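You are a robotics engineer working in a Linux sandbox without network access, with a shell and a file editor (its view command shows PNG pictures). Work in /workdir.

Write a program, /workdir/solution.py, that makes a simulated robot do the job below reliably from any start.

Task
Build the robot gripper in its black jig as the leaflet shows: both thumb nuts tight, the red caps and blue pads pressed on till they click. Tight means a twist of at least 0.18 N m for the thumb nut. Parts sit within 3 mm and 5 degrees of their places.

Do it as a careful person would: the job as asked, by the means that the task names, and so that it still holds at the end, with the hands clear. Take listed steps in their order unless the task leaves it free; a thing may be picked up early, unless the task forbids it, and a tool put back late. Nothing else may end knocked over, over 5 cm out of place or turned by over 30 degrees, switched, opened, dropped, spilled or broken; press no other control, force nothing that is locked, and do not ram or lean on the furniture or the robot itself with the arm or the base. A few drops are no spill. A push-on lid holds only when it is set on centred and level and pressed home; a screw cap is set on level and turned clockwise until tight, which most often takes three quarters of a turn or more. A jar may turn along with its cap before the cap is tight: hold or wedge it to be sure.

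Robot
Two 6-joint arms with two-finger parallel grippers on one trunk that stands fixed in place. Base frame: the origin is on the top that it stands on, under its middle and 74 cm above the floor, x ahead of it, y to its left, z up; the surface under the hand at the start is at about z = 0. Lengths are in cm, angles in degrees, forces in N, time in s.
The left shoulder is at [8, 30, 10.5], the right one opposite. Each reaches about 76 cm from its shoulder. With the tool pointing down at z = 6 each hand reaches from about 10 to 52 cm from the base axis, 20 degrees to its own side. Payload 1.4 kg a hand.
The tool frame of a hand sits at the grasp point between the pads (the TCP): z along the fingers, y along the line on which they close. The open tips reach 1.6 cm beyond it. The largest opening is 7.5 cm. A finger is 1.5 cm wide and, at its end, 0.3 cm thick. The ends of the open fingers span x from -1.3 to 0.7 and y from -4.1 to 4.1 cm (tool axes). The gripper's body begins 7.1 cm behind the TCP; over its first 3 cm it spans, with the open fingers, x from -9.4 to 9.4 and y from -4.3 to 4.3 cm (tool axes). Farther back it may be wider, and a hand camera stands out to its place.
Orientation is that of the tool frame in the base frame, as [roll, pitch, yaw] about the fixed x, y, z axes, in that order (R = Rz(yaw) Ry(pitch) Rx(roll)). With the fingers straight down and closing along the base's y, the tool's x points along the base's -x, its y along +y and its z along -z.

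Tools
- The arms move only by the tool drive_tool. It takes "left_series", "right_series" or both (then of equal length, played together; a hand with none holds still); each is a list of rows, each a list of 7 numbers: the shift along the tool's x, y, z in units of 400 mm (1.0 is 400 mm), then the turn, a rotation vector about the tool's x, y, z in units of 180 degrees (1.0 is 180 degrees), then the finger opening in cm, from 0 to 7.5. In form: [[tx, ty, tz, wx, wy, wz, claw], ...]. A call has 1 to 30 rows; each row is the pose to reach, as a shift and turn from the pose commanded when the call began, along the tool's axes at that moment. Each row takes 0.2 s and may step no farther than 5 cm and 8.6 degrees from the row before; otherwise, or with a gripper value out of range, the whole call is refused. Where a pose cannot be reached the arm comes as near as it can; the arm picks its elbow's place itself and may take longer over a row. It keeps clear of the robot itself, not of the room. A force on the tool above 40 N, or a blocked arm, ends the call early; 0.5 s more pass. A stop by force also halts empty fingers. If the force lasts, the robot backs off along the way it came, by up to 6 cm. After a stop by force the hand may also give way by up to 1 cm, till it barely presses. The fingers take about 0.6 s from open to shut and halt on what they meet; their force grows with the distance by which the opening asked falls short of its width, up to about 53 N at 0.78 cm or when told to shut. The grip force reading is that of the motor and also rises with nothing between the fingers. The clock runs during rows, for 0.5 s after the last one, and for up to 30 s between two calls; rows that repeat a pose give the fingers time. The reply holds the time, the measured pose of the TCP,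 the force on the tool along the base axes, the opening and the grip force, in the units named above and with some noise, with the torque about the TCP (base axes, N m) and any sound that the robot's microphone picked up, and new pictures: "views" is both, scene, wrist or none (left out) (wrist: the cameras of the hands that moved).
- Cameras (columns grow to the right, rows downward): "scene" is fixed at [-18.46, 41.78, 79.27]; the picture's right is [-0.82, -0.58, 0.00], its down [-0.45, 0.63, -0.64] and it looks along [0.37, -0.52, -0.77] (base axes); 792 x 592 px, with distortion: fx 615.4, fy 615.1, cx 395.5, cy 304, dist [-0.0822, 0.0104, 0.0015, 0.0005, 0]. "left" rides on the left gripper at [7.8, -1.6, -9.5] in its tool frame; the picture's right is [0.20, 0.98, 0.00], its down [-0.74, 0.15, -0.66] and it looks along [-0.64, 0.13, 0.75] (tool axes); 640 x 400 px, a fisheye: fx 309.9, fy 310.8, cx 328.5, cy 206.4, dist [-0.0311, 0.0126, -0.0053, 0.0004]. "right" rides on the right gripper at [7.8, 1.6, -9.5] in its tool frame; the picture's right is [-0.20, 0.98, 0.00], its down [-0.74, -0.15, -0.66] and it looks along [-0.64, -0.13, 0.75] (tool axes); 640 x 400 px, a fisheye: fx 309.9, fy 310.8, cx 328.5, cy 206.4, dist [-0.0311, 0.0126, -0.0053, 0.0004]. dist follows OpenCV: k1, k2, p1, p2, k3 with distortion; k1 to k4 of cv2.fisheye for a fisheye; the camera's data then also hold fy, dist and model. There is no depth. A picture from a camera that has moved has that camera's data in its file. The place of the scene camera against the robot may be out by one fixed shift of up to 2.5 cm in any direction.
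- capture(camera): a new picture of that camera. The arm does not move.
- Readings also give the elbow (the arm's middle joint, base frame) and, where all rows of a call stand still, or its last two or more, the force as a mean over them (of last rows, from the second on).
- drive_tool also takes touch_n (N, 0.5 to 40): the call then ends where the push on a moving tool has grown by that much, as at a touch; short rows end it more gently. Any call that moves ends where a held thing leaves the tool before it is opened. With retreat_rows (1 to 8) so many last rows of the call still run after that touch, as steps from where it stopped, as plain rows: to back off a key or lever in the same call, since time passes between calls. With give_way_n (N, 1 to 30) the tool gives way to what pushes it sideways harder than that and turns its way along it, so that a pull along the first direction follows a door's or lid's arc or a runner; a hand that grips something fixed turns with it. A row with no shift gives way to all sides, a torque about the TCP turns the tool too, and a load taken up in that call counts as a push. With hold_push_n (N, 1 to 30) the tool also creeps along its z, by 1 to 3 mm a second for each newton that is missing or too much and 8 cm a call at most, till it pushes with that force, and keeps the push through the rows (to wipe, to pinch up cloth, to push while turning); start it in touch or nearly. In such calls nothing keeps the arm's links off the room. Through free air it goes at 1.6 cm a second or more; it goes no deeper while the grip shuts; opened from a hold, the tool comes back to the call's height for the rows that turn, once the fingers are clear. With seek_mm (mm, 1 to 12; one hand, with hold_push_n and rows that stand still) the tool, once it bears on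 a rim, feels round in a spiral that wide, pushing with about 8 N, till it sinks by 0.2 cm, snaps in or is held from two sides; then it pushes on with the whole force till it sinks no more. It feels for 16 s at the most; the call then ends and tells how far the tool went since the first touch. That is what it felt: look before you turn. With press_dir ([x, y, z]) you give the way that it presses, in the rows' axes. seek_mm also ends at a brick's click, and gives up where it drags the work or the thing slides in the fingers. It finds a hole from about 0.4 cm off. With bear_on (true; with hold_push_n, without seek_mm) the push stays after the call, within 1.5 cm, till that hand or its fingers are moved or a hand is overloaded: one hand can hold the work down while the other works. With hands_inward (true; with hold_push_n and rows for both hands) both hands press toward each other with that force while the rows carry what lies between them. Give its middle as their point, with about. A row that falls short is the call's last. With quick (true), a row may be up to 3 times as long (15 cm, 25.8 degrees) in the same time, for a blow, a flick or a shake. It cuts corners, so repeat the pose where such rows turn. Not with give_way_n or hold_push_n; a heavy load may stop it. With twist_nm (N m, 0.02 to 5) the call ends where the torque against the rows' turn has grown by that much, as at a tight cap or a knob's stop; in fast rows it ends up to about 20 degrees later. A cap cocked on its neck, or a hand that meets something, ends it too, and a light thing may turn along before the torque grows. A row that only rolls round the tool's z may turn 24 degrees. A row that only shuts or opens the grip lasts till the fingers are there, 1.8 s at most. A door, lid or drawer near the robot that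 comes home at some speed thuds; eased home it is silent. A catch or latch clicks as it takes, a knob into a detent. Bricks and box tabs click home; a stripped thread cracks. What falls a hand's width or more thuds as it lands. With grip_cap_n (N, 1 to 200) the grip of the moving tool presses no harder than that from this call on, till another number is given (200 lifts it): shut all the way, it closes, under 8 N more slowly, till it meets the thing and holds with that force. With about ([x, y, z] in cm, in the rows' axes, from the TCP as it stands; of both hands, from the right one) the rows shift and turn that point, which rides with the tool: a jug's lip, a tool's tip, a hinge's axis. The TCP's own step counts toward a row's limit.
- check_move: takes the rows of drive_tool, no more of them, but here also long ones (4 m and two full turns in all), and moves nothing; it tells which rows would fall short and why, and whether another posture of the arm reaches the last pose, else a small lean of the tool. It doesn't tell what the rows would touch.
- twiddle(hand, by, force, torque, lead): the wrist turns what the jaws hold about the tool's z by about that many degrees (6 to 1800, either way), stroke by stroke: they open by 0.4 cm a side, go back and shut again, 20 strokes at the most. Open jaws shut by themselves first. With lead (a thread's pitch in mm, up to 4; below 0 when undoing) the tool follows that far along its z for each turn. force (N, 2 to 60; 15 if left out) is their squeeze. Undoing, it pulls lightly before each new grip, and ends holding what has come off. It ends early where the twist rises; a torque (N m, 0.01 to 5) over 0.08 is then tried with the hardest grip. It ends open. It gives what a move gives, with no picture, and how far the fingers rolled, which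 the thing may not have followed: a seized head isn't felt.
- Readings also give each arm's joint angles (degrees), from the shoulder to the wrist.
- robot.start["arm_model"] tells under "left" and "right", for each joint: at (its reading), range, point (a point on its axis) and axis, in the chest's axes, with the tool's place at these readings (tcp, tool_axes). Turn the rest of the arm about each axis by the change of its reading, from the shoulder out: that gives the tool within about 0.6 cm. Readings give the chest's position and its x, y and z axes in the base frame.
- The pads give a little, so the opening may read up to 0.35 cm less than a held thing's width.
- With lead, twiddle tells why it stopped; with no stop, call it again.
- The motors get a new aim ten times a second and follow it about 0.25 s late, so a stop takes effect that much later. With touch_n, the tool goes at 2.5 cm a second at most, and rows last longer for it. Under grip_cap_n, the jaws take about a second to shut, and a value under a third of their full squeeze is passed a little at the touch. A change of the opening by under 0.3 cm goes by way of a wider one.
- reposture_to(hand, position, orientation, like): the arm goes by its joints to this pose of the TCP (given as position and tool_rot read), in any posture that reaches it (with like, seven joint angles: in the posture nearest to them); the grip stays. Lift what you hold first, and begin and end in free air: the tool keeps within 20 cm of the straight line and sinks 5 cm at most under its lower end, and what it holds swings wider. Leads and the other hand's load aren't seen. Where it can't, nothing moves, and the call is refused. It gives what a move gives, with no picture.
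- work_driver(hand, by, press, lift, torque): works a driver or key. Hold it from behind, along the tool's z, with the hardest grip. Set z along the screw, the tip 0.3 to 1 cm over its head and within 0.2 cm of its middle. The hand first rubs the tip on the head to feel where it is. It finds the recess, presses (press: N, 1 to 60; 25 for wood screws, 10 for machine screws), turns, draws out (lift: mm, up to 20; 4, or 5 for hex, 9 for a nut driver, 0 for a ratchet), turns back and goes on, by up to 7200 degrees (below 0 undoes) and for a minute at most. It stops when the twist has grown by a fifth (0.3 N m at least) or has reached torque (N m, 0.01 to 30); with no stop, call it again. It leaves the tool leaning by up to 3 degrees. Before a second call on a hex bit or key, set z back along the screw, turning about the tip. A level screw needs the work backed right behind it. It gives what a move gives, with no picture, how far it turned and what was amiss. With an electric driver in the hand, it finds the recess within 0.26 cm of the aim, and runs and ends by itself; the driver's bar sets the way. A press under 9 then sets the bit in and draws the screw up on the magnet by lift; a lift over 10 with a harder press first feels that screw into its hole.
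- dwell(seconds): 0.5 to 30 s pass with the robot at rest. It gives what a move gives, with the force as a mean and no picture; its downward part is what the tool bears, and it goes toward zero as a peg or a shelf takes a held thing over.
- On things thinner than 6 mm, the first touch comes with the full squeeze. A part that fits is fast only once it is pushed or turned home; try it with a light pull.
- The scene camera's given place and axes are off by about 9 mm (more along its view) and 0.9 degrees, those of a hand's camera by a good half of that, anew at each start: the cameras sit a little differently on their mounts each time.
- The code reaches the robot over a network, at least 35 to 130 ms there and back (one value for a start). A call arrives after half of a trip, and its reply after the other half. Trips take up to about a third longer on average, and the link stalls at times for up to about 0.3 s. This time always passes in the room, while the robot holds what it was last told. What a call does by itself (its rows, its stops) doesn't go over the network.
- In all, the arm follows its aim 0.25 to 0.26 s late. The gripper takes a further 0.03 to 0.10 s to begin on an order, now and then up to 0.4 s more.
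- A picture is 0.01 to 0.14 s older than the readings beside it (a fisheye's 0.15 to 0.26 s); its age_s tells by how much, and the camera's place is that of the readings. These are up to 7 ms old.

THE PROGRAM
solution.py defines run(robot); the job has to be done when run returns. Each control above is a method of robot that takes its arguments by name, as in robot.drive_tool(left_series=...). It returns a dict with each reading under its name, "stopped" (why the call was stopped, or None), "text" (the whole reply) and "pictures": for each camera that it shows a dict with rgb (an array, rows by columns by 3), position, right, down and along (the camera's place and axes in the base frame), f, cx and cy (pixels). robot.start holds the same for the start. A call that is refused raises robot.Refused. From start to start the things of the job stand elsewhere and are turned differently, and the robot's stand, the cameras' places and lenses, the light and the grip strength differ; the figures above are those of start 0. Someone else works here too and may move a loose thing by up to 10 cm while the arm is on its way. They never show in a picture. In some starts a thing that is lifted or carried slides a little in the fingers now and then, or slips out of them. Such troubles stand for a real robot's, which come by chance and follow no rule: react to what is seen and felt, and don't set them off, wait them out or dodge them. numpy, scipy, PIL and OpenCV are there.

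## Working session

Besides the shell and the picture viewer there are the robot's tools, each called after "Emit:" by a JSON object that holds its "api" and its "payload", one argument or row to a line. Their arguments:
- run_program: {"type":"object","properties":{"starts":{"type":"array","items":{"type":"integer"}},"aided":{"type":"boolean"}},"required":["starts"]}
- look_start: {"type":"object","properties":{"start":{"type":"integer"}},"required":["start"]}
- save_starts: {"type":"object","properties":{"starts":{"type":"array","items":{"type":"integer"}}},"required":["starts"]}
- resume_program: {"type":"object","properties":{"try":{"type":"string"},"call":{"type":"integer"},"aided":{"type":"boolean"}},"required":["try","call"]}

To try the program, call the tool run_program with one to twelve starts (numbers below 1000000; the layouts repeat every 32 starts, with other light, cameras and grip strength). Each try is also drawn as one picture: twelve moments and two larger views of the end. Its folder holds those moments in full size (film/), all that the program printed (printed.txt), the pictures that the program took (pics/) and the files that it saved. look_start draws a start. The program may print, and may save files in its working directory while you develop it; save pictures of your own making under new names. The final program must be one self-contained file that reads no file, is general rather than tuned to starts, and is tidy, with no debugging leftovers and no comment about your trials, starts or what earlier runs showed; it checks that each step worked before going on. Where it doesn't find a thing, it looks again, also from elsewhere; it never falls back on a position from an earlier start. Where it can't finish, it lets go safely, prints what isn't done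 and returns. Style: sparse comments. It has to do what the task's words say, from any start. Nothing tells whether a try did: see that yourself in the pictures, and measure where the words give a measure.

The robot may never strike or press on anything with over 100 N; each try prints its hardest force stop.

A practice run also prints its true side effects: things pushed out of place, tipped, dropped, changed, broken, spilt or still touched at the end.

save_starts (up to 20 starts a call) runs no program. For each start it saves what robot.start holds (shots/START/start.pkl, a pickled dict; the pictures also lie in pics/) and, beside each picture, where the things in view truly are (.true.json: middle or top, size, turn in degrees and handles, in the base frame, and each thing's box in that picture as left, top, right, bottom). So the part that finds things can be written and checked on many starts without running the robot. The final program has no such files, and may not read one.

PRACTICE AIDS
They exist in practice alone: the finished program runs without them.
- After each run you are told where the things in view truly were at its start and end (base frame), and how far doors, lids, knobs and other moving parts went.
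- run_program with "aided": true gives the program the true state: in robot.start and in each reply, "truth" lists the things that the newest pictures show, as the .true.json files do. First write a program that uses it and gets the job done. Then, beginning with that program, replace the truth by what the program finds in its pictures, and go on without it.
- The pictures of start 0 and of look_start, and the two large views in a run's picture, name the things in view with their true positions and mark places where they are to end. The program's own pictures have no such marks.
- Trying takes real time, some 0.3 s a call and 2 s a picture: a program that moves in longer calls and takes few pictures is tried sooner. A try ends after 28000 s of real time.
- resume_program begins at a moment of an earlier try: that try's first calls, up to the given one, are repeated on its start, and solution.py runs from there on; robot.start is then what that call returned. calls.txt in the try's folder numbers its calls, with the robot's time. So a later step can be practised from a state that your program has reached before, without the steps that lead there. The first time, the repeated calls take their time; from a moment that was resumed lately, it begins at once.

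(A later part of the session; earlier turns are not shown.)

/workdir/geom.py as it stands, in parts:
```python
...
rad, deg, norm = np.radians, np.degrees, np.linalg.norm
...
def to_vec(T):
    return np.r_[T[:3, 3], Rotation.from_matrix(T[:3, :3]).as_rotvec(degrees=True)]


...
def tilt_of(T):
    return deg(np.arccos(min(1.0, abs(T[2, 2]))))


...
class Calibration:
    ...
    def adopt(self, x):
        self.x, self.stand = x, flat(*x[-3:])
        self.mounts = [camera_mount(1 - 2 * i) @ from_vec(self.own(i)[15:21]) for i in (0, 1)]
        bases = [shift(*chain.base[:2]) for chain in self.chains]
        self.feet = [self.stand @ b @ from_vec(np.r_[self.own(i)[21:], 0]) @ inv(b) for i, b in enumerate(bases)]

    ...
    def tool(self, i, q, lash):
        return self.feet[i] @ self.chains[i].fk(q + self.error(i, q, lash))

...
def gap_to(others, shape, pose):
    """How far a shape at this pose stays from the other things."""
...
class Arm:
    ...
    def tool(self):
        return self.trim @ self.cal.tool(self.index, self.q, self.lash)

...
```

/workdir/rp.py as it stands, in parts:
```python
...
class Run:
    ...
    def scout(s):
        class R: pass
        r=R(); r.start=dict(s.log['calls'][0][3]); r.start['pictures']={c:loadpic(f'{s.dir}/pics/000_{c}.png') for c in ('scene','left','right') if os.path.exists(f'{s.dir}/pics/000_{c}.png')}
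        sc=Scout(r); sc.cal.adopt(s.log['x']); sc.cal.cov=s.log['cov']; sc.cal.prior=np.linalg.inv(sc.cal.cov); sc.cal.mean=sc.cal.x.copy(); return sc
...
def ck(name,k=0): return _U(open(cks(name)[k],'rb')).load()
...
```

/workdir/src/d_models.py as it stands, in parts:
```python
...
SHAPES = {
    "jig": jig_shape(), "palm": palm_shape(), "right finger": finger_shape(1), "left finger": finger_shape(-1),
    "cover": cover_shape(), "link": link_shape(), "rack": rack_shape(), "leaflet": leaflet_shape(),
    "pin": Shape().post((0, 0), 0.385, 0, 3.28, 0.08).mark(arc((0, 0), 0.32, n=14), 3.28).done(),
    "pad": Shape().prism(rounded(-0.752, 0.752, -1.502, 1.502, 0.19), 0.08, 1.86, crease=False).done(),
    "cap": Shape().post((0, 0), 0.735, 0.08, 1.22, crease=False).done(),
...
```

View /workdir/v/a.png

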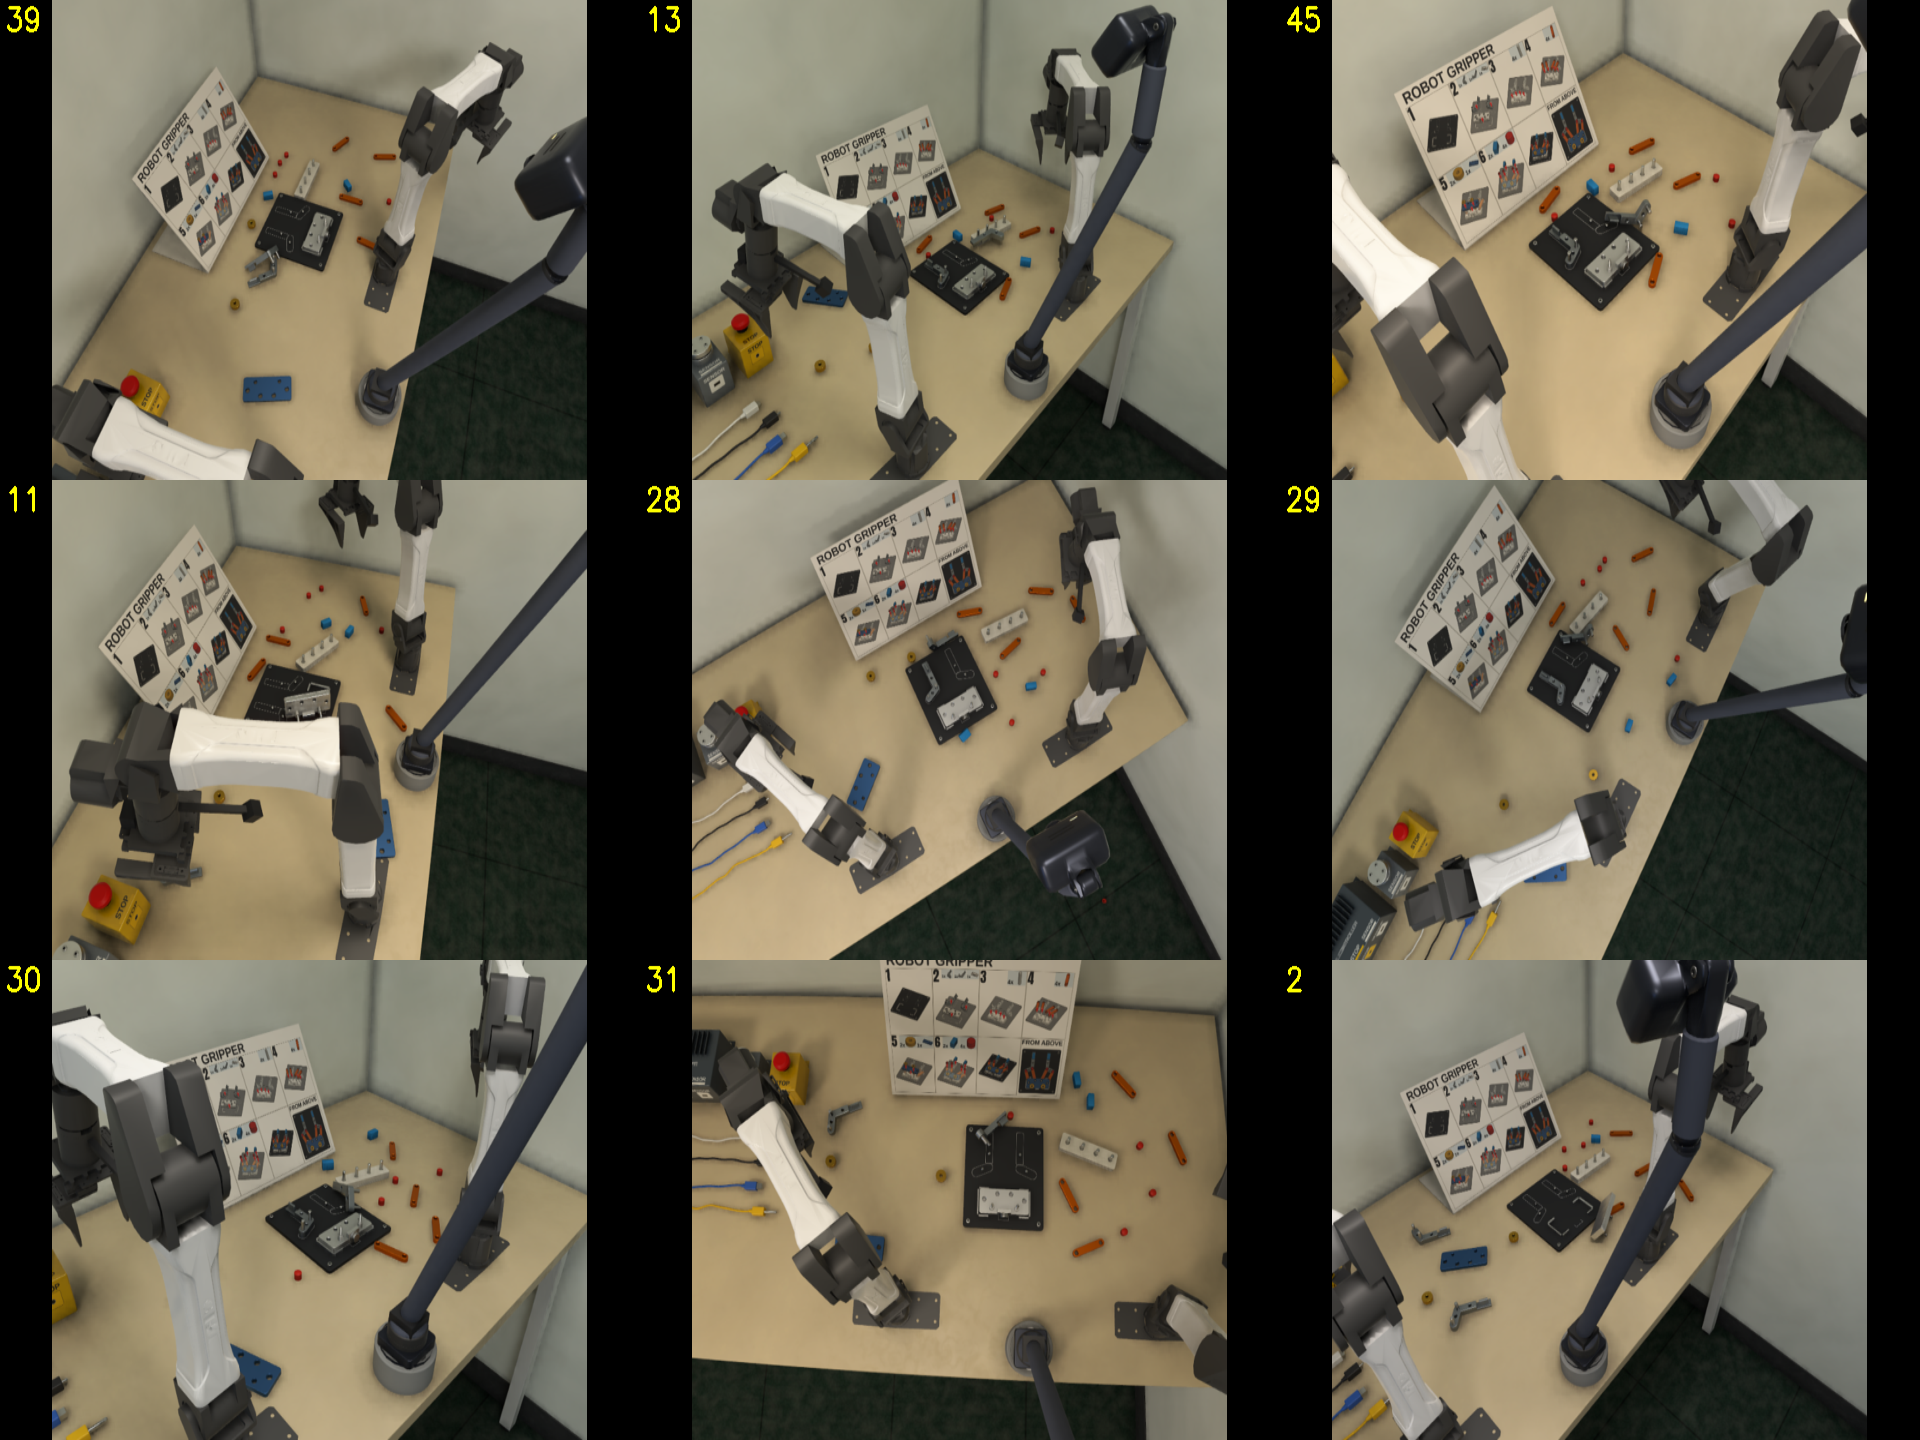

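```bash
cd /workdir
cat > t_per2.py <<'EOF'
from rp import *
for s in (39,13,45,28,29,30,31):
    r=Run('024_start%d'%s); sc=r.scout(); k0=ck('024_start%d'%s,-1); built=k0.bench.built
    kind='left finger' if len(built)==1 else 'right finger'
    drop=int([l for l in open(r.dir+'/dbg.txt') if 'DROP' in l][-1].split(']')[1].split()[0])
    V={v[0]:v for v in r.log['views']}; out=[]
    for tag,k,pose,sup,seen,_,_ in r.log['fits']:
        if tag[0]>drop and k==kind and tag in V and sup>0.55:
            v=V[tag]; sc.cal.adopt(v[3]); P=sc.cal.tool(*v[1])@sc.cal.mounts[v[1][0]]@pose
            out.append((sup,seen,tag,P,norm(pose[:3,3])))
    out.sort(key=lambda o:-o[0]); shown=[]
    print('==',s,kind,len(out))
    for sup,seen,tag,P,d in out:
        if all(norm(P[:3,3]-Q[:3,3])>1 for Q in shown) and len(shown)<6:
            shown.append(P); print('  %.2f %3.0f d%.0f'%(sup,seen,d),tag,to_vec(P),'tilt %.0f'%tilt_of(P),'gap jig %.2f built %.2f'%(gap_to([sc.bench.jig],SHAPES[kind],P),gap_to(built,SHAPES[kind],P)))
EOF
python t_per2.py; cat src/d_models.py
```

```text
== 39 left finger 161
  0.80  43 d41 (244, 'right') [-1.4   0.31  3.42  8.33 10.02 12.19] tilt 13 gap jig 1.95 built 1.17
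  0.77  11 d24 (211, 'right') [ -9.04   9.71   0.14  -6.08  -6.   143.17] tilt 6 gap jig -0.61 built 9.00
  0.73  77 d36 (244, 'right') [   2.01  -21.08   -0.12  -33.29   21.87 -113.04] tilt 33 gap jig 3.93 built 7.96
  0.72   9 d18 (212, 'right') [  31.53    0.04    0.28   -4.08    3.83 -118.14] tilt 5 gap jig 9.00 built 9.00
  0.69  74 d36 (206, 'right') [ 5.22 -3.91  1.09 -7.74  3.17 75.93] tilt 8 gap jig -0.31 built -0.69
  0.69 125 d40 (237, 'right') [-12.11   3.4    0.02   0.     0.04   0.31] tilt 0 gap jig 1.73 built 6.56
== 13 right finger 391
  0.85  19 d49 (287, 'right') [ -2.68   1.61   3.14  -0.6   -0.55 112.37] tilt 1 gap jig 1.68 built -0.58
  0.85  21 d47 (287, 'right') [ -1.49   1.61   4.24   2.01  -1.95 107.35] tilt 2 gap jig 2.69 built 0.17
  0.85  20 d50 (287, 'right') [ -3.59   1.57   2.35  -0.72  -0.43 112.24] tilt 1 gap jig 0.94 built -0.63
  0.81  35 d29 (269, 'right') [ 8.13 11.44  0.92  2.27  0.67 91.03] tilt 2 gap jig 0.12 built 3.49
  0.81  79 d28 (269, 'right') [  9.14  11.25   1.55  22.35 -11.15  90.43] tilt 22 gap jig 0.40 built 4.43
  0.80  43 d27 (276, 'left') [ -3.62 -11.43   2.75  23.41 -27.36  87.25] tilt 33 gap jig 1.05 built 0.62
== 45 right finger 410
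  0.84  19 d36 (224, 'right') [-28.82  15.49   0.24   2.09  -6.13  32.72] tilt 6 gap jig 9.00 built 9.00
  0.84  10 d36 (224, 'right') [ -25.56   16.14    0.53    7.35    2.95 -147.05] tilt 6 gap jig 8.12 built 9.00
  0.82 103 d23 (306, 'right') [-3.51  1.72  0.56  1.12 -0.57  0.63] tilt 1 gap jig -0.55 built -0.59
  0.82  25 d44 (283, 'right') [ 10.19  -8.12  -0.    -0.01   0.01 120.75] tilt 0 gap jig -0.54 built 1.60
  0.80   6 d32 (307, 'right') [  6.01 -11.6    2.05   2.11   2.75 117.2 ] tilt 3 gap jig 0.59 built -0.17
  0.80  42 d29 (262, 'right') [  -4.57    2.47    1.59    3.16   -4.65 -125.3 ] tilt 5 gap jig 0.20 built -0.61
== 28 right finger 307
  0.78 130 d30 (175, 'right') [-3.67  1.62  0.79  0.65  0.5   0.6 ] tilt 1 gap jig -0.56 built -0.57
  0.78 125 d28 (175, 'right') [-2.84  1.03  1.82 -2.26  1.13  3.06] tilt 3 gap jig 0.31 built -0.44
  0.74  63 d35 (204, 'right') [  -1.49  -11.5     1.07  -14.25  -23.06 -157.88] tilt 19 gap jig 0.01 built 1.22
  0.73 151 d34 (166, 'left') [-6.    1.15  2.43 -3.61 -0.3  -4.59] tilt 4 gap jig 0.92 built -0.19
  0.73 155 d36 (166, 'left') [-4.72  1.37  1.42 -0.71 -0.87 -0.71] tilt 1 gap jig 0.02 built -0.65
  0.73 144 d31 (192, 'right') [  3.59   1.43   1.06  23.17 -14.31  -1.21] tilt 27 gap jig -0.12 built 1.79
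== 29 right finger 279
  0.85  17 d43 (348, 'right') [ 24.69 -24.48   1.4   -5.58  -2.09 -83.44] tilt 5 gap jig 9.00 built 9.00
  0.85  18 d45 (348, 'right') [ 26.02 -24.59   0.66  -5.72  -2.1  -83.27] tilt 6 gap jig 9.00 built 9.00
  0.84   8 d28 (290, 'left') [ -3.44   1.67   2.9    0.58  -1.37 114.95] tilt 1 gap jig 1.42 built -0.60
  0.83  14 d27 (290, 'left') [ -2.8    1.68   4.39  23.86  11.13 114.67] tilt 22 gap jig 2.69 built 0.56
  0.81   9 d43 (348, 'right') [ 24.3  -25.61   1.55  -4.05  -0.76 -78.53] tilt 4 gap jig 9.00 built 9.00
  0.78  98 d21 (283, 'right') [  -3.73    1.62    0.73   -0.09    0.44 -138.  ] tilt 0 gap jig -0.64 built -0.63
== 30 right finger 220
  0.84  44 d31 (214, 'right') [ -2.94   2.     3.67  22.73  29.81 113.22] tilt 31 gap jig 1.60 built -0.03
  0.83  14 d25 (238, 'right') [  22.29   -5.94    1.14    1.77   -2.32 -111.93] tilt 2 gap jig 5.19 built 9.00
  0.79  23 d40 (219, 'right') [ 36.01  11.86   0.41   8.17  -2.56 132.66] tilt 7 gap jig 9.00 built 9.00
  0.79 162 d29 (272, 'right') [-3.84  1.71  0.8   0.61  0.7   0.76] tilt 1 gap jig -0.55 built -0.56
  0.78  20 d27 (221, 'right') [-10.76  11.22   1.17  22.6   23.8  -85.71] tilt 30 gap jig -0.01 built 0.98
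  0.78  45 d37 (265, 'right') [-6.59  0.53  1.11  7.69 -1.1  42.88] tilt 8 gap jig -0.27 built -0.60
== 31 left finger 278
  0.84   8 d36 (210, 'left') [ 3.4  17.24  4.68 -3.92  2.24 66.53] tilt 4 gap jig 4.10 built 9.00
  0.81  48 d30 (138, 'left') [ -5.92  -0.13   3.55  28.99  -4.92 176.94] tilt 19 gap jig 1.07 built 0.57
  0.79  42 d28 (138, 'left') [-1.99  0.69  4.43  4.96 15.92 -1.22] tilt 17 gap jig 2.81 built 2.43
  0.79  44 d30 (138, 'left') [-2.74  1.17  2.74  3.97 20.    6.31] tilt 20 gap jig 1.22 built 1.87
  0.78  86 d44 (138, 'left') [  27.6    22.8     1.25   49.32   27.56 -123.29] tilt 45 gap jig 9.00 built 9.00
  0.77  22 d38 (142, 'left') [-38.51 -13.75   0.43  -0.66  10.86 142.74] tilt 8 gap jig 9.00 built 9.00


# ---------------------------------------------------------------- the kit

PALM_Y, KNUCKLE, POSTS = -5.66, (3.735, 1.69), ((0.0, 0.0), (3.105, -1.2))
HOLES, STUD, PEGS = ((1.6, 1.505), (4.705, 0.305)), (2.92, -1.385), ((1.553, -0.6), (0.0, 2.78))
PITCH, BLADE_Y = 3.6, 6.04


def both(points):
    return [(m * x, y) for x, y in points for m in (1, -1)]


def jig_shape():
    s = Shape(0.3).prism(rounded(-9.477, 9.477, -10.722, 10.722, 0.66), -0.83, 0, kind=DARK, crease=False)
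    for m in (1, -1):
        s.mark(rounded(m * 3.734 - 0.851, m * 3.734 + 0.851, 2.52, 9.4, 0.31), 0, LINE)
        s.mark(stadium((m * 3.738, 1.682), (m * 6.846, 0.495), 0.947), 0, LINE)
        bar = (5.921, 0.35), (5.986, 0.6), (6.28, 0.6)
        s.hull([(m * x, PALM_Y + y, z) for y in (-2.55, 2.55) for x, z in bar], BRIGHT, False)
        for k in (1, -1):
            bar = (2.594, 0.35), (2.765, 0.6), (2.973, 0.6)
            s.hull([(m * x, PALM_Y + k * y, z) for x in (3.61, 5.865) for y, z in bar], BRIGHT, False)
            s.mark(arc((m * 8.322, k * 9.57), 0.458, n=12), 0.27, BRIGHT)
    for peg in both(np.add(PEGS, KNUCKLE)):
        s.mark(arc(peg, 0.29, n=10), 0.605, BRIGHT)
    s.mark(np.array([(-1.2, -8.3), (-1.2, -9.043), (1.2, -9.043), (1.2, -8.3)]), 0, LINE, False)
    return s.done()


def palm_shape():
    outline = rounded(-5.785, 5.785, -2.487, 2.487, 0.49)
    s = Shape().prism(outline, 0, 1.39, drawn=False).mark(outline, 1.39)
    s.prism(rounded(-1.56, 1.56, -2.49, -1.755, 0), 1.39, 2.38)
    s.prism(rounded(-0.9, 0.9, -3.3, -2.49, 0), 0.1, 2.0, drawn=False)
    for hole in both(HOLES):
        s.mark(arc(hole, 0.497), 1.39)
    for stud in both([STUD]):
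        s.post(stud, 0.61, 1.39, 2.43).post(stud, 0.296, 2.43, 4.0)
    return s.done()


def finger_shape(m):
    posts = np.multiply(POSTS, (m, 1))
    s = Shape().prism(stadium(*posts, 0.895), 0.03, 1.34).prism(rounded(-0.8, 0.8, 0, 4.28, 0), 0.03, 1.34)
    s.prism(rounded(-0.8, 0.8, 4.28, 7.6, 0), 0.03, 0.55).prism(rounded(-0.24, 0.24, 5.03, 7.05, 0), 0.55, 1.84)
    for post, peg in zip(posts, np.multiply(PEGS, (m, 1))):
        s.post(post, 0.393, 1.34, 3.27, 0.08).mark(arc(peg, 0.352), 1.34)
    return s.done()


def cover_shape():
    s = Shape().prism(rounded(-5.78, 5.78, -2.485, 2.485, 0.51), 0.05, 0.76, crease=False)
    for hole, r in zip(both([*HOLES, STUD]), (0.46, 0.46, 0.46, 0.46, 0.365, 0.365)):
        s.mark(arc(hole, r), 0.76)
    return s.done()


def link_shape():
    s = Shape().prism(stadium((0, -3.115), (0, 3.115), 0.777), 0.08, 0.9, crease=False)
    return s.mark(arc((0, 3.112), 0.465), 0.9).mark(arc((0, -3.112), 0.465), 0.9).done()


def rack_shape():
    outline = rounded(-6.99, 6.99, -1.795, 1.795, 0.48)
    s = Shape().prism(outline, 0, 1.6, drawn=False).mark(outline, 1.6)
    for k in range(4):
        s.mark(arc(((k - 1.5) * PITCH, 0), 0.555), 1.6)
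    return s.done()


def leaflet_shape(half=21.0):
    s = Shape(1.0).hull([(x, y, z) for x in (-half, half) for y, z in ((0, 0), (15, 26), (20, 0))], drawn=False)
    s.prism(rounded(-half, half, -1, 0, 0), 0, 0.8, drawn=False)
    face = turn(0, 60)
    s.mark(rounded(-half, half, 0, 30, 0), 0.05, plane=face)
    s.mark(rounded(10.78, 19.56, 1.54, 11.6, 0), 0.05, DARK, plane=face)
    for left in (-19.6, 18.8), (-9.5, 17.5), (0.5, 17.6), (10.6, 17.7), (-19.6, 4.3), (-9.5, 4.1), (0.5, 5.7):
        s.mark(np.add(left, [(0, 0), (5.9, -1.85), (9, 2.8), (3.1, 4.65)]), 0.05, DARK, plane=face)
    return s.done()


@lru_cache(None)
def jaw_shape(opening):
    s = Shape()
    rings = ((0.6, -0.6), (0, 0.27), 1.31), ((0.6, -2.91), (0.07, 0.755), -1.35), ((0.63, -6.75), (0.35, 2.46), -5.5)
    for m in (1, -1):
        tip, neck, root = ([(x, m * (opening / 2 + y), z) for x in xs for y in ys] for xs, ys, z in rings)
        s.hull(tip + neck, DARK, False).hull(neck + root, DARK, False)
    half = max(4.4, opening / 2 + 3)
    return s.prism(rounded(-11, 0.9, -half, half, 0), -10, -5.3, drawn=False).done()


SHAPES = {
    "jig": jig_shape(), "palm": palm_shape(), "right finger": finger_shape(1), "left finger": finger_shape(-1),
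    "cover": cover_shape(), "link": link_shape(), "rack": rack_shape(), "leaflet": leaflet_shape(),
    "pin": Shape().post((0, 0), 0.385, 0, 3.28, 0.08).mark(arc((0, 0), 0.32, n=14), 3.28).done(),
    "pad": Shape().prism(rounded(-0.752, 0.752, -1.502, 1.502, 0.19), 0.08, 1.86, crease=False).done(),
    "cap": Shape().post((0, 0), 0.735, 0.08, 1.22, crease=False).done(),
    "nut": Shape().post((0, 0), 1.26, 0.56, 1.48, crease=False).post((0, 0), 0.7, 0, 0.56, drawn=False)
                  .mark(arc((0, 0), 0.33), 1.48).done(),
}
```

```bash
cd /workdir && cat src/c_edges.py src/b_cam.py
```

```text
# ---------------------------------------------------------------- shapes and their outlines

PAD = 64
ANY, DARK, BRIGHT, LINE = 0, 1, -1, 2   # what lies inside an edge; LINE is a thin bright mark


def arc(centre, r, a0=0.0, a1=360.0, n=20):
    return np.asarray(centre) + r * heading(np.linspace(a0, a1, n, endpoint=a1 - a0 < 360)).T


def rounded(x0, x1, y0, y1, r):
    corners = (x1 - r, y1 - r), (x0 + r, y1 - r), (x0 + r, y0 + r), (x1 - r, y0 + r)
    return np.vstack([arc(c, r, 90 * i, 90 * i + 90, 5 if r else 1) for i, c in enumerate(corners)])


def stadium(a, b, r):
    way = deg(np.arctan2(b[1] - a[1], b[0] - a[0]))
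    return np.vstack([arc(b, r, way - 90, way + 90, 11), arc(a, r, way + 90, way + 270, 11)])


def lifted(outline, z):
    return np.c_[outline, np.full(len(outline), float(z))]


class Shape:
    """Convex solids and surface marks, with points sampled along their edges."""

    def __init__(self, step=0.2):
        self.step = step
        self.solids, self.corners, self.rows = [], [], []

    def edge(self, a, b, na, nb, kind, crease):
        length = norm(b - a)
        n = max(1, int(length / self.step + 0.37))
        for t in (np.arange(n) + 0.5) / n:
            self.rows.append([*(a + t * (b - a)), *((b - a) / length), *na, *nb,
                              kind, crease, length / n / 0.2, len(self.solids)])

    def hull(self, points, kind=ANY, crease=True, drawn=True):
        hull = ConvexHull(points)
        p, normals = hull.points, hull.equations[:, :3]
        edges = {}
        for i, face in enumerate(hull.simplices):
            for k, j in enumerate(hull.neighbors[i]):
                if i < j and normals[i] @ normals[j] < 0.9999:
                    edges[tuple(sorted(np.delete(face, k)))] = normals[i], normals[j]
        for (a, b), (na, nb) in sorted(edges.items()) if drawn else ():
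            self.edge(p[a], p[b], na, nb, kind, crease and na @ nb < 0.5)
        self.solids.append(np.unique(hull.equations.round(5), axis=0))
        self.corners.append(p[hull.vertices])
        return self

    def prism(self, outline, z0, z1, **how):
        return self.hull(np.vstack([lifted(outline, z0), lifted(outline, z1)]), **how)

    def post(self, centre, r, z0, z1, taper=0.0, **how):
        rings = [lifted(arc(centre, r), z0), lifted(arc(centre, r), z1 - taper)]
        return self.hull(np.vstack(rings + [lifted(arc(centre, r - taper), z1)] * (taper > 0)), **how)

    def mark(self, outline, z, kind=ANY, closed=True, plane=np.eye(4)):
        p, up = apply(plane, lifted(outline, z)), plane[:3, 2]
        for a, b in zip(p, np.roll(p, -1, 0)) if closed else zip(p, p[1:]):
            self.edge(a, b, np.cross(b - a, up) / norm(b - a), up, kind, 2)
        return self

    def done(self):
        r = np.array(self.rows).reshape(-1, 16)
        keep = np.ones(len(r), bool)
        for i, planes in enumerate(self.solids):
            for a, b in ((r[:, 6:9], r[:, 9:12]), (r[:, 9:12], r[:, 6:9])):
                inside = ((r[:, :3] + 0.06 * a - 0.03 * b) @ planes[:, :3].T + planes[:, 3] < 0).all(1)
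                keep &= ~inside | (r[:, 15] == i) | (r[:, 13] == 2)
        r = r[keep]
        self.p, self.t, self.na, self.nb = r[:, :3], r[:, 3:6], r[:, 6:9], r[:, 9:12]
        self.kind, self.crease, self.weight = r[:, 12], r[:, 13], r[:, 14]
        self.planes = np.vstack(self.solids)
        self.starts = np.cumsum([0] + [len(s) for s in self.solids[:-1]])
        self.points = np.vstack(self.corners)
        self.centre = (self.points.min(0) + self.points.max(0)) / 2
        self.radius = norm(self.points - self.centre, axis=1).max()
        return self

    def distance(self, points):
        """A lower bound of each point's distance from the shape; below zero inside it."""
        return np.maximum.reduceat(points @ self.planes[:, :3].T + self.planes[:, 3], self.starts, 1).min(1)

    def hides(self, eye, points, grow=-0.02):
        """Which of the points this shape hides from the eye (both in its own frame)."""
        at_eye = self.planes[:, :3] @ eye + self.planes[:, 3] - grow
        at_point = points @ self.planes[:, :3].T + self.planes[:, 3] - grow
        cross = at_eye / (at_eye - at_point + 1e-12)
        enter = np.where(at_eye > 0, np.where(at_point > 0, 2.0, cross), 0.0)
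        leave = np.where((at_eye <= 0) & (at_point > 0), cross, 1.0)
        return (np.maximum.reduceat(enter, self.starts, 1) < np.minimum.reduceat(leave, self.starts, 1)).any(1)


class Picture:
    def __init__(self, picture):
        self.rgb = picture["rgb"]
        self.lens = Lens(picture)
        self.given = camera_pose(picture["position"], picture["right"], picture["along"])
        mix = np.array([[0.33, 0.45, 0.22], [0.9, -0.9, 0.0], [0.45, 0.45, -0.9]], np.float32)
        self.colour = cv2.transform(cv2.GaussianBlur(self.rgb.astype(np.float32), (0, 0), 0.6), mix)
        self.maps = None

    def edge_maps(self):
        """How much of an edge each pixel lies on or beside, for twelve directions."""
        if self.maps is None:
            scale = np.sqrt(self.colour[..., :1] / 100 + 0.2) * 8
            gx, gy = (cv2.Sobel(self.colour, -1, *d) / scale for d in ((1, 0), (0, 1)))
            xx, xy, yy = (cv2.GaussianBlur((a * b).sum(2), (0, 0), 0.8) for a, b in ((gx, gx), (gx, gy), (gy, gy)))
            strength = np.maximum(((xx - yy) ** 2 + 4 * xy ** 2) ** 0.25 - 1.5, 0)
            strength /= strength + 4
            double = np.arctan2(2 * xy, xx - yy)
            self.maps = np.zeros((12, strength.shape[0] + 2 * PAD, strength.shape[1] + 2 * PAD), np.float32)
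            for k in range(12):
                m = strength * np.maximum(np.cos(double - np.float32(k * np.pi / 6)), 0) ** 2
                self.maps[k, PAD:-PAD, PAD:-PAD] = cv2.GaussianBlur(cv2.dilate(m, np.ones((2, 2))), (0, 0), 1.0)
        return self.maps


class Trace:
    """The edges of a shape that a picture should show, and the picture's edges near them.

    `pose` and the poses of the `blockers` (shape, pose, margin) are in the camera's frame.
    """

    def __init__(self, picture, shape, pose, blockers=(), every=1):
        self.picture = picture
        eye = inv(pose)[:3, 3]
        sight = eye - shape.p
        fa, fb = (shape.na * sight).sum(1), (shape.nb * sight).sum(1)
        rim = (fa * fb < 0) & (shape.crease < 2)
        drawn = rim | (shape.crease == 1) & (fa > 0) & (fb > 0) | (shape.crease == 2) & (fb > 0)
        i = np.flatnonzero(drawn)[::every]
        self.whole = shape.weight[i].sum()
        i = i[picture.lens.shows(picture.lens.project(apply(pose, shape.p[i])))]
        i = i[~shape.hides(eye, shape.p[i])]
        for other, place, margin in blockers:
            back = inv(place)
            i = i[~other.hides(back[:3, 3], apply(back @ pose, shape.p[i]), margin)]
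        self.index, self.p, self.weight, self.rim = i, shape.p[i], shape.weight[i], rim[i]
        mark = shape.crease[i] == 2
        self.kind = np.where(self.rim | mark, shape.kind[i], ANY)
        self.uv = self.pixels(pose)
        along = picture.lens.project(apply(pose, self.p + 0.01 * shape.t[i])) - self.uv
        self.along = along / (norm(along, axis=1, keepdims=True) + 1e-9)
        self.normal = self.along[:, ::-1] * (1, -1)
        out = shape.na[i] + shape.nb[i] * ~mark[:, None]
        out = picture.lens.project(apply(pose, self.p + 0.01 * out)) - self.uv
        self.normal *= np.where((out * self.normal).sum(1) < 0, -1, 1)[:, None]
        self.ways = np.round(np.arctan2(self.normal[:, 1], self.normal[:, 0]) * 12 / np.pi).astype(int) % 12
        self.weight = self.weight * np.clip(norm(along, axis=1) * 100 * norm(sight[i], axis=1)
                                            / picture.lens.f[0], 0, 1)

    def pixels(self, pose):
        return self.picture.lens.project(apply(pose, self.p))

    def slide(self, reach):
        """The shift in the picture that lays the outline best on edges, and its score."""
        maps = self.picture.edge_maps()
        total = np.zeros((2 * reach + 1, 2 * reach + 1), np.float32)
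        for k, (u, v), w in zip(self.ways, np.round(self.uv + 0.5).astype(int) + PAD, self.weight.astype(np.float32)):
            total += w * maps[k, v - reach:v + reach + 1, u - reach:u + reach + 1]
        v, u = np.unravel_index(total.argmax(), total.shape)
        return np.array([u - reach, v - reach], float), total[v, u] / (self.weight.sum() + 1)

    def scores(self, uv):
        """How well the outline lies on edges for each set of pixels."""
        u, v = np.moveaxis(np.clip(np.round(uv + 0.5), -PAD, self.picture.lens.size).astype(int) + PAD, -1, 0)
        return self.picture.edge_maps()[self.ways, v, u] @ self.weight / (self.weight.sum() + 1)

    def profile(self, reach):
        """Edge strength at whole pixels along each normal."""
        s = np.arange(-reach - 2, reach + 3)
        at = self.uv[:, None] + s[:, None] * self.normal[:, None]
        c = sum(sample(self.picture.colour, at + k * self.along[:, None]) for k in (-1.2, 0, 1.2)) / 3
        slope = (c[:, 3:-1] - c[:, 1:-3]) / 2
        light = c[..., 0]
        ridge = light[:, 2:-2] - np.maximum(light[:, :-4], light[:, 4:]) / 2 - (light[:, :-4] + light[:, 4:]) / 4
        kind = self.kind[:, None]
        strength = np.where(kind == ANY, norm(slope, axis=2), np.where(kind == LINE, ridge, slope[..., 0] * kind))
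        return strength, np.sqrt(light[:, 2:-2] / 100 + 0.2)

    def search(self, reach):
        strength, scale = self.profile(reach + 1)
        a, b, c = strength[:, :-2], strength[:, 1:-1], strength[:, 2:]
        peak = np.where((b > a) & (b >= c), b / scale[:, 1:-1], 0)
        place = np.arange(-reach, reach + 1) + 0.5 * (a - c) / np.minimum(a - 2 * b + c, -1e-6)
        best = np.argsort(-peak, axis=1)[:, :4]
        self.offsets = np.clip(np.take_along_axis(place, best, 1), -reach - 1, reach + 1)
        peak = np.maximum(np.take_along_axis(peak, best, 1) - 1.5, 0)
        self.strengths = peak / (peak + 5) * np.sqrt(peak / (peak[:, :1] + 1e-6))
        return self

    def moved(self, pose):
        return ((self.pixels(pose) - self.uv) * self.normal).sum(1)

    def match(self, moved, spread):
        """Each point's distance to its likely edge, and how likely that edge is."""
        gap = self.offsets - moved[:, None]
        like = self.strengths * np.exp(-0.5 * (gap / spread) ** 2)
        total = like.sum(1)
        return (like * gap).sum(1) / (total + 1e-9), total / (total + 0.15)

    def support(self, pose):
        """The share of the outline in view that lies on an edge of the picture."""
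        return float(self.weight @ self.match(self.moved(pose), 0.8)[1] / (self.weight.sum() + 1e-9))


class Fit:
    """A shape's pose in a camera's frame, refined on the picture's edges.

    `prior` and `info` are inverse covariances of a small move in the shape's own frame.
    """

    def __init__(self, picture, shape, pose, prior, blockers=(), reaches=(6, 3), mean=None):
        mean = pose if mean is None else mean
        steps = np.diag([0.01, 0.01, 0.01, 0.1, 0.1, 0.1])
        self.info, self.support, self.seen, self.pose = np.zeros((6, 6)), 0.0, 0.0, pose
        for reach in reaches:
            trace = Trace(picture, shape, pose, blockers)
            self.whole = trace.whole + 1e-9
            if len(trace.p) < 6:
                return
            trace.search(reach)
            J = np.stack([trace.moved(pose @ from_vec(d)) / d.sum() for d in steps], 1)
            for spread in np.geomspace(reach / 2, max(0.7, reach / 6), 6):
                gap, trust = trace.match(trace.moved(pose), spread)
                w = trace.weight * trust * 0.5 / max(1.0, spread)
                self.info = J.T @ (J * w[:, None])
                pull = J.T @ (w * gap) - prior @ to_vec(inv(mean) @ pose)
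                pose = pose @ from_vec(np.linalg.solve(self.info + prior, pull))
        self.pose, self.support, self.seen = pose, trace.support(pose), trace.weight.sum()


def sure(*sigmas):
    return np.diag(1 / np.square(np.array(sigmas, float)))


def panned(picture, pose, uv, step):
    """The pose after a turn about the camera that moves pixel uv by step."""
    a, b = picture.lens.rays([uv, uv + step])
    return from_vec(np.r_[0, 0, 0, deg(np.cross(a, b))]) @ pose


# ---------------------------------------------------------------- cameras

class Lens:
    def __init__(self, picture):
        self.f = np.array([picture["f"], picture["fy"]])
        self.c = np.array([picture["cx"], picture["cy"]])
        self.k = np.asarray(picture["dist"], float)
        self.fisheye = picture["model"] == "fisheye"
        self.size = picture["rgb"].shape[1::-1]

    def project(self, p):
        x, y, z = p[..., 0], p[..., 1], p[..., 2]
        k = self.k
        if self.fisheye:
            r = np.hypot(x, y) + 1e-9
            t = np.minimum(np.arctan2(r, z), 1.6)
            s = t * t
            g = t * (1 + s * (k[0] + s * (k[1] + s * (k[2] + s * k[3])))) / r
            return np.stack([x * g, y * g], -1) * self.f + self.c
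        z = np.maximum(z, 1e-3)
        x, y = x / z, y / z
        s = np.minimum(x * x + y * y, 1.5)
        g = 1 + s * (k[0] + s * (k[1] + s * k[4]))
        return np.stack([x * g + 2 * k[2] * x * y + k[3] * (s + 2 * x * x),
                         y * g + 2 * k[3] * x * y + k[2] * (s + 2 * y * y)], -1) * self.f + self.c

    def shows(self, uv, margin=4):
        ok = (uv > margin).all(-1) & (uv < np.array(self.size) - 1 - margin).all(-1)
        return ok & (norm(uv - self.c, axis=-1) < 312 - margin) if self.fisheye else ok

    def rays(self, pixels):
        pixels = np.asarray(pixels, float)
        K = np.array([[self.f[0], 0, self.c[0]], [0, self.f[1], self.c[1]], [0, 0, 1]])
        undo = cv2.fisheye.undistortPoints if self.fisheye else cv2.undistortPoints
        xy = undo(pixels.reshape(-1, 1, 2), K, self.k).reshape(pixels.shape)
        d = np.concatenate([xy, np.ones_like(xy[..., :1])], -1)
        return d / norm(d, axis=-1, keepdims=True)


def camera_pose(position, right, along):
    T = shift(*position)
    T[:3, :3] = Rotation.from_matrix(np.array([right, np.cross(along, right), along], float).T).as_matrix()
    return T


def camera_mount(side):
    return camera_pose((7.8, -1.6 * side, -9.4), (0.2028 * side, 0.9792, 0), (-0.6433, 0.1333 * side, 0.7539))


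def read_pose(reply, hand):
    T = shift(*reply[hand + "_position"])
    T[:3, :3] = Rotation.from_euler("xyz", reply[hand + "_tool_rot"], degrees=True).as_matrix()
    return T


def sample(image, pixels):
    p = pixels.reshape(-1, 2).astype(np.float32)
    n = len(p)
    p = np.vstack([p, np.zeros((-n % 512, 2), np.float32)]).reshape(-1, 512, 2)
    out = cv2.remap(image, p, None, cv2.INTER_LINEAR, borderMode=cv2.BORDER_REPLICATE)
    return out.reshape(-1, *image.shape[2:])[:n].reshape(pixels.shape[:-1] + image.shape[2:])
```

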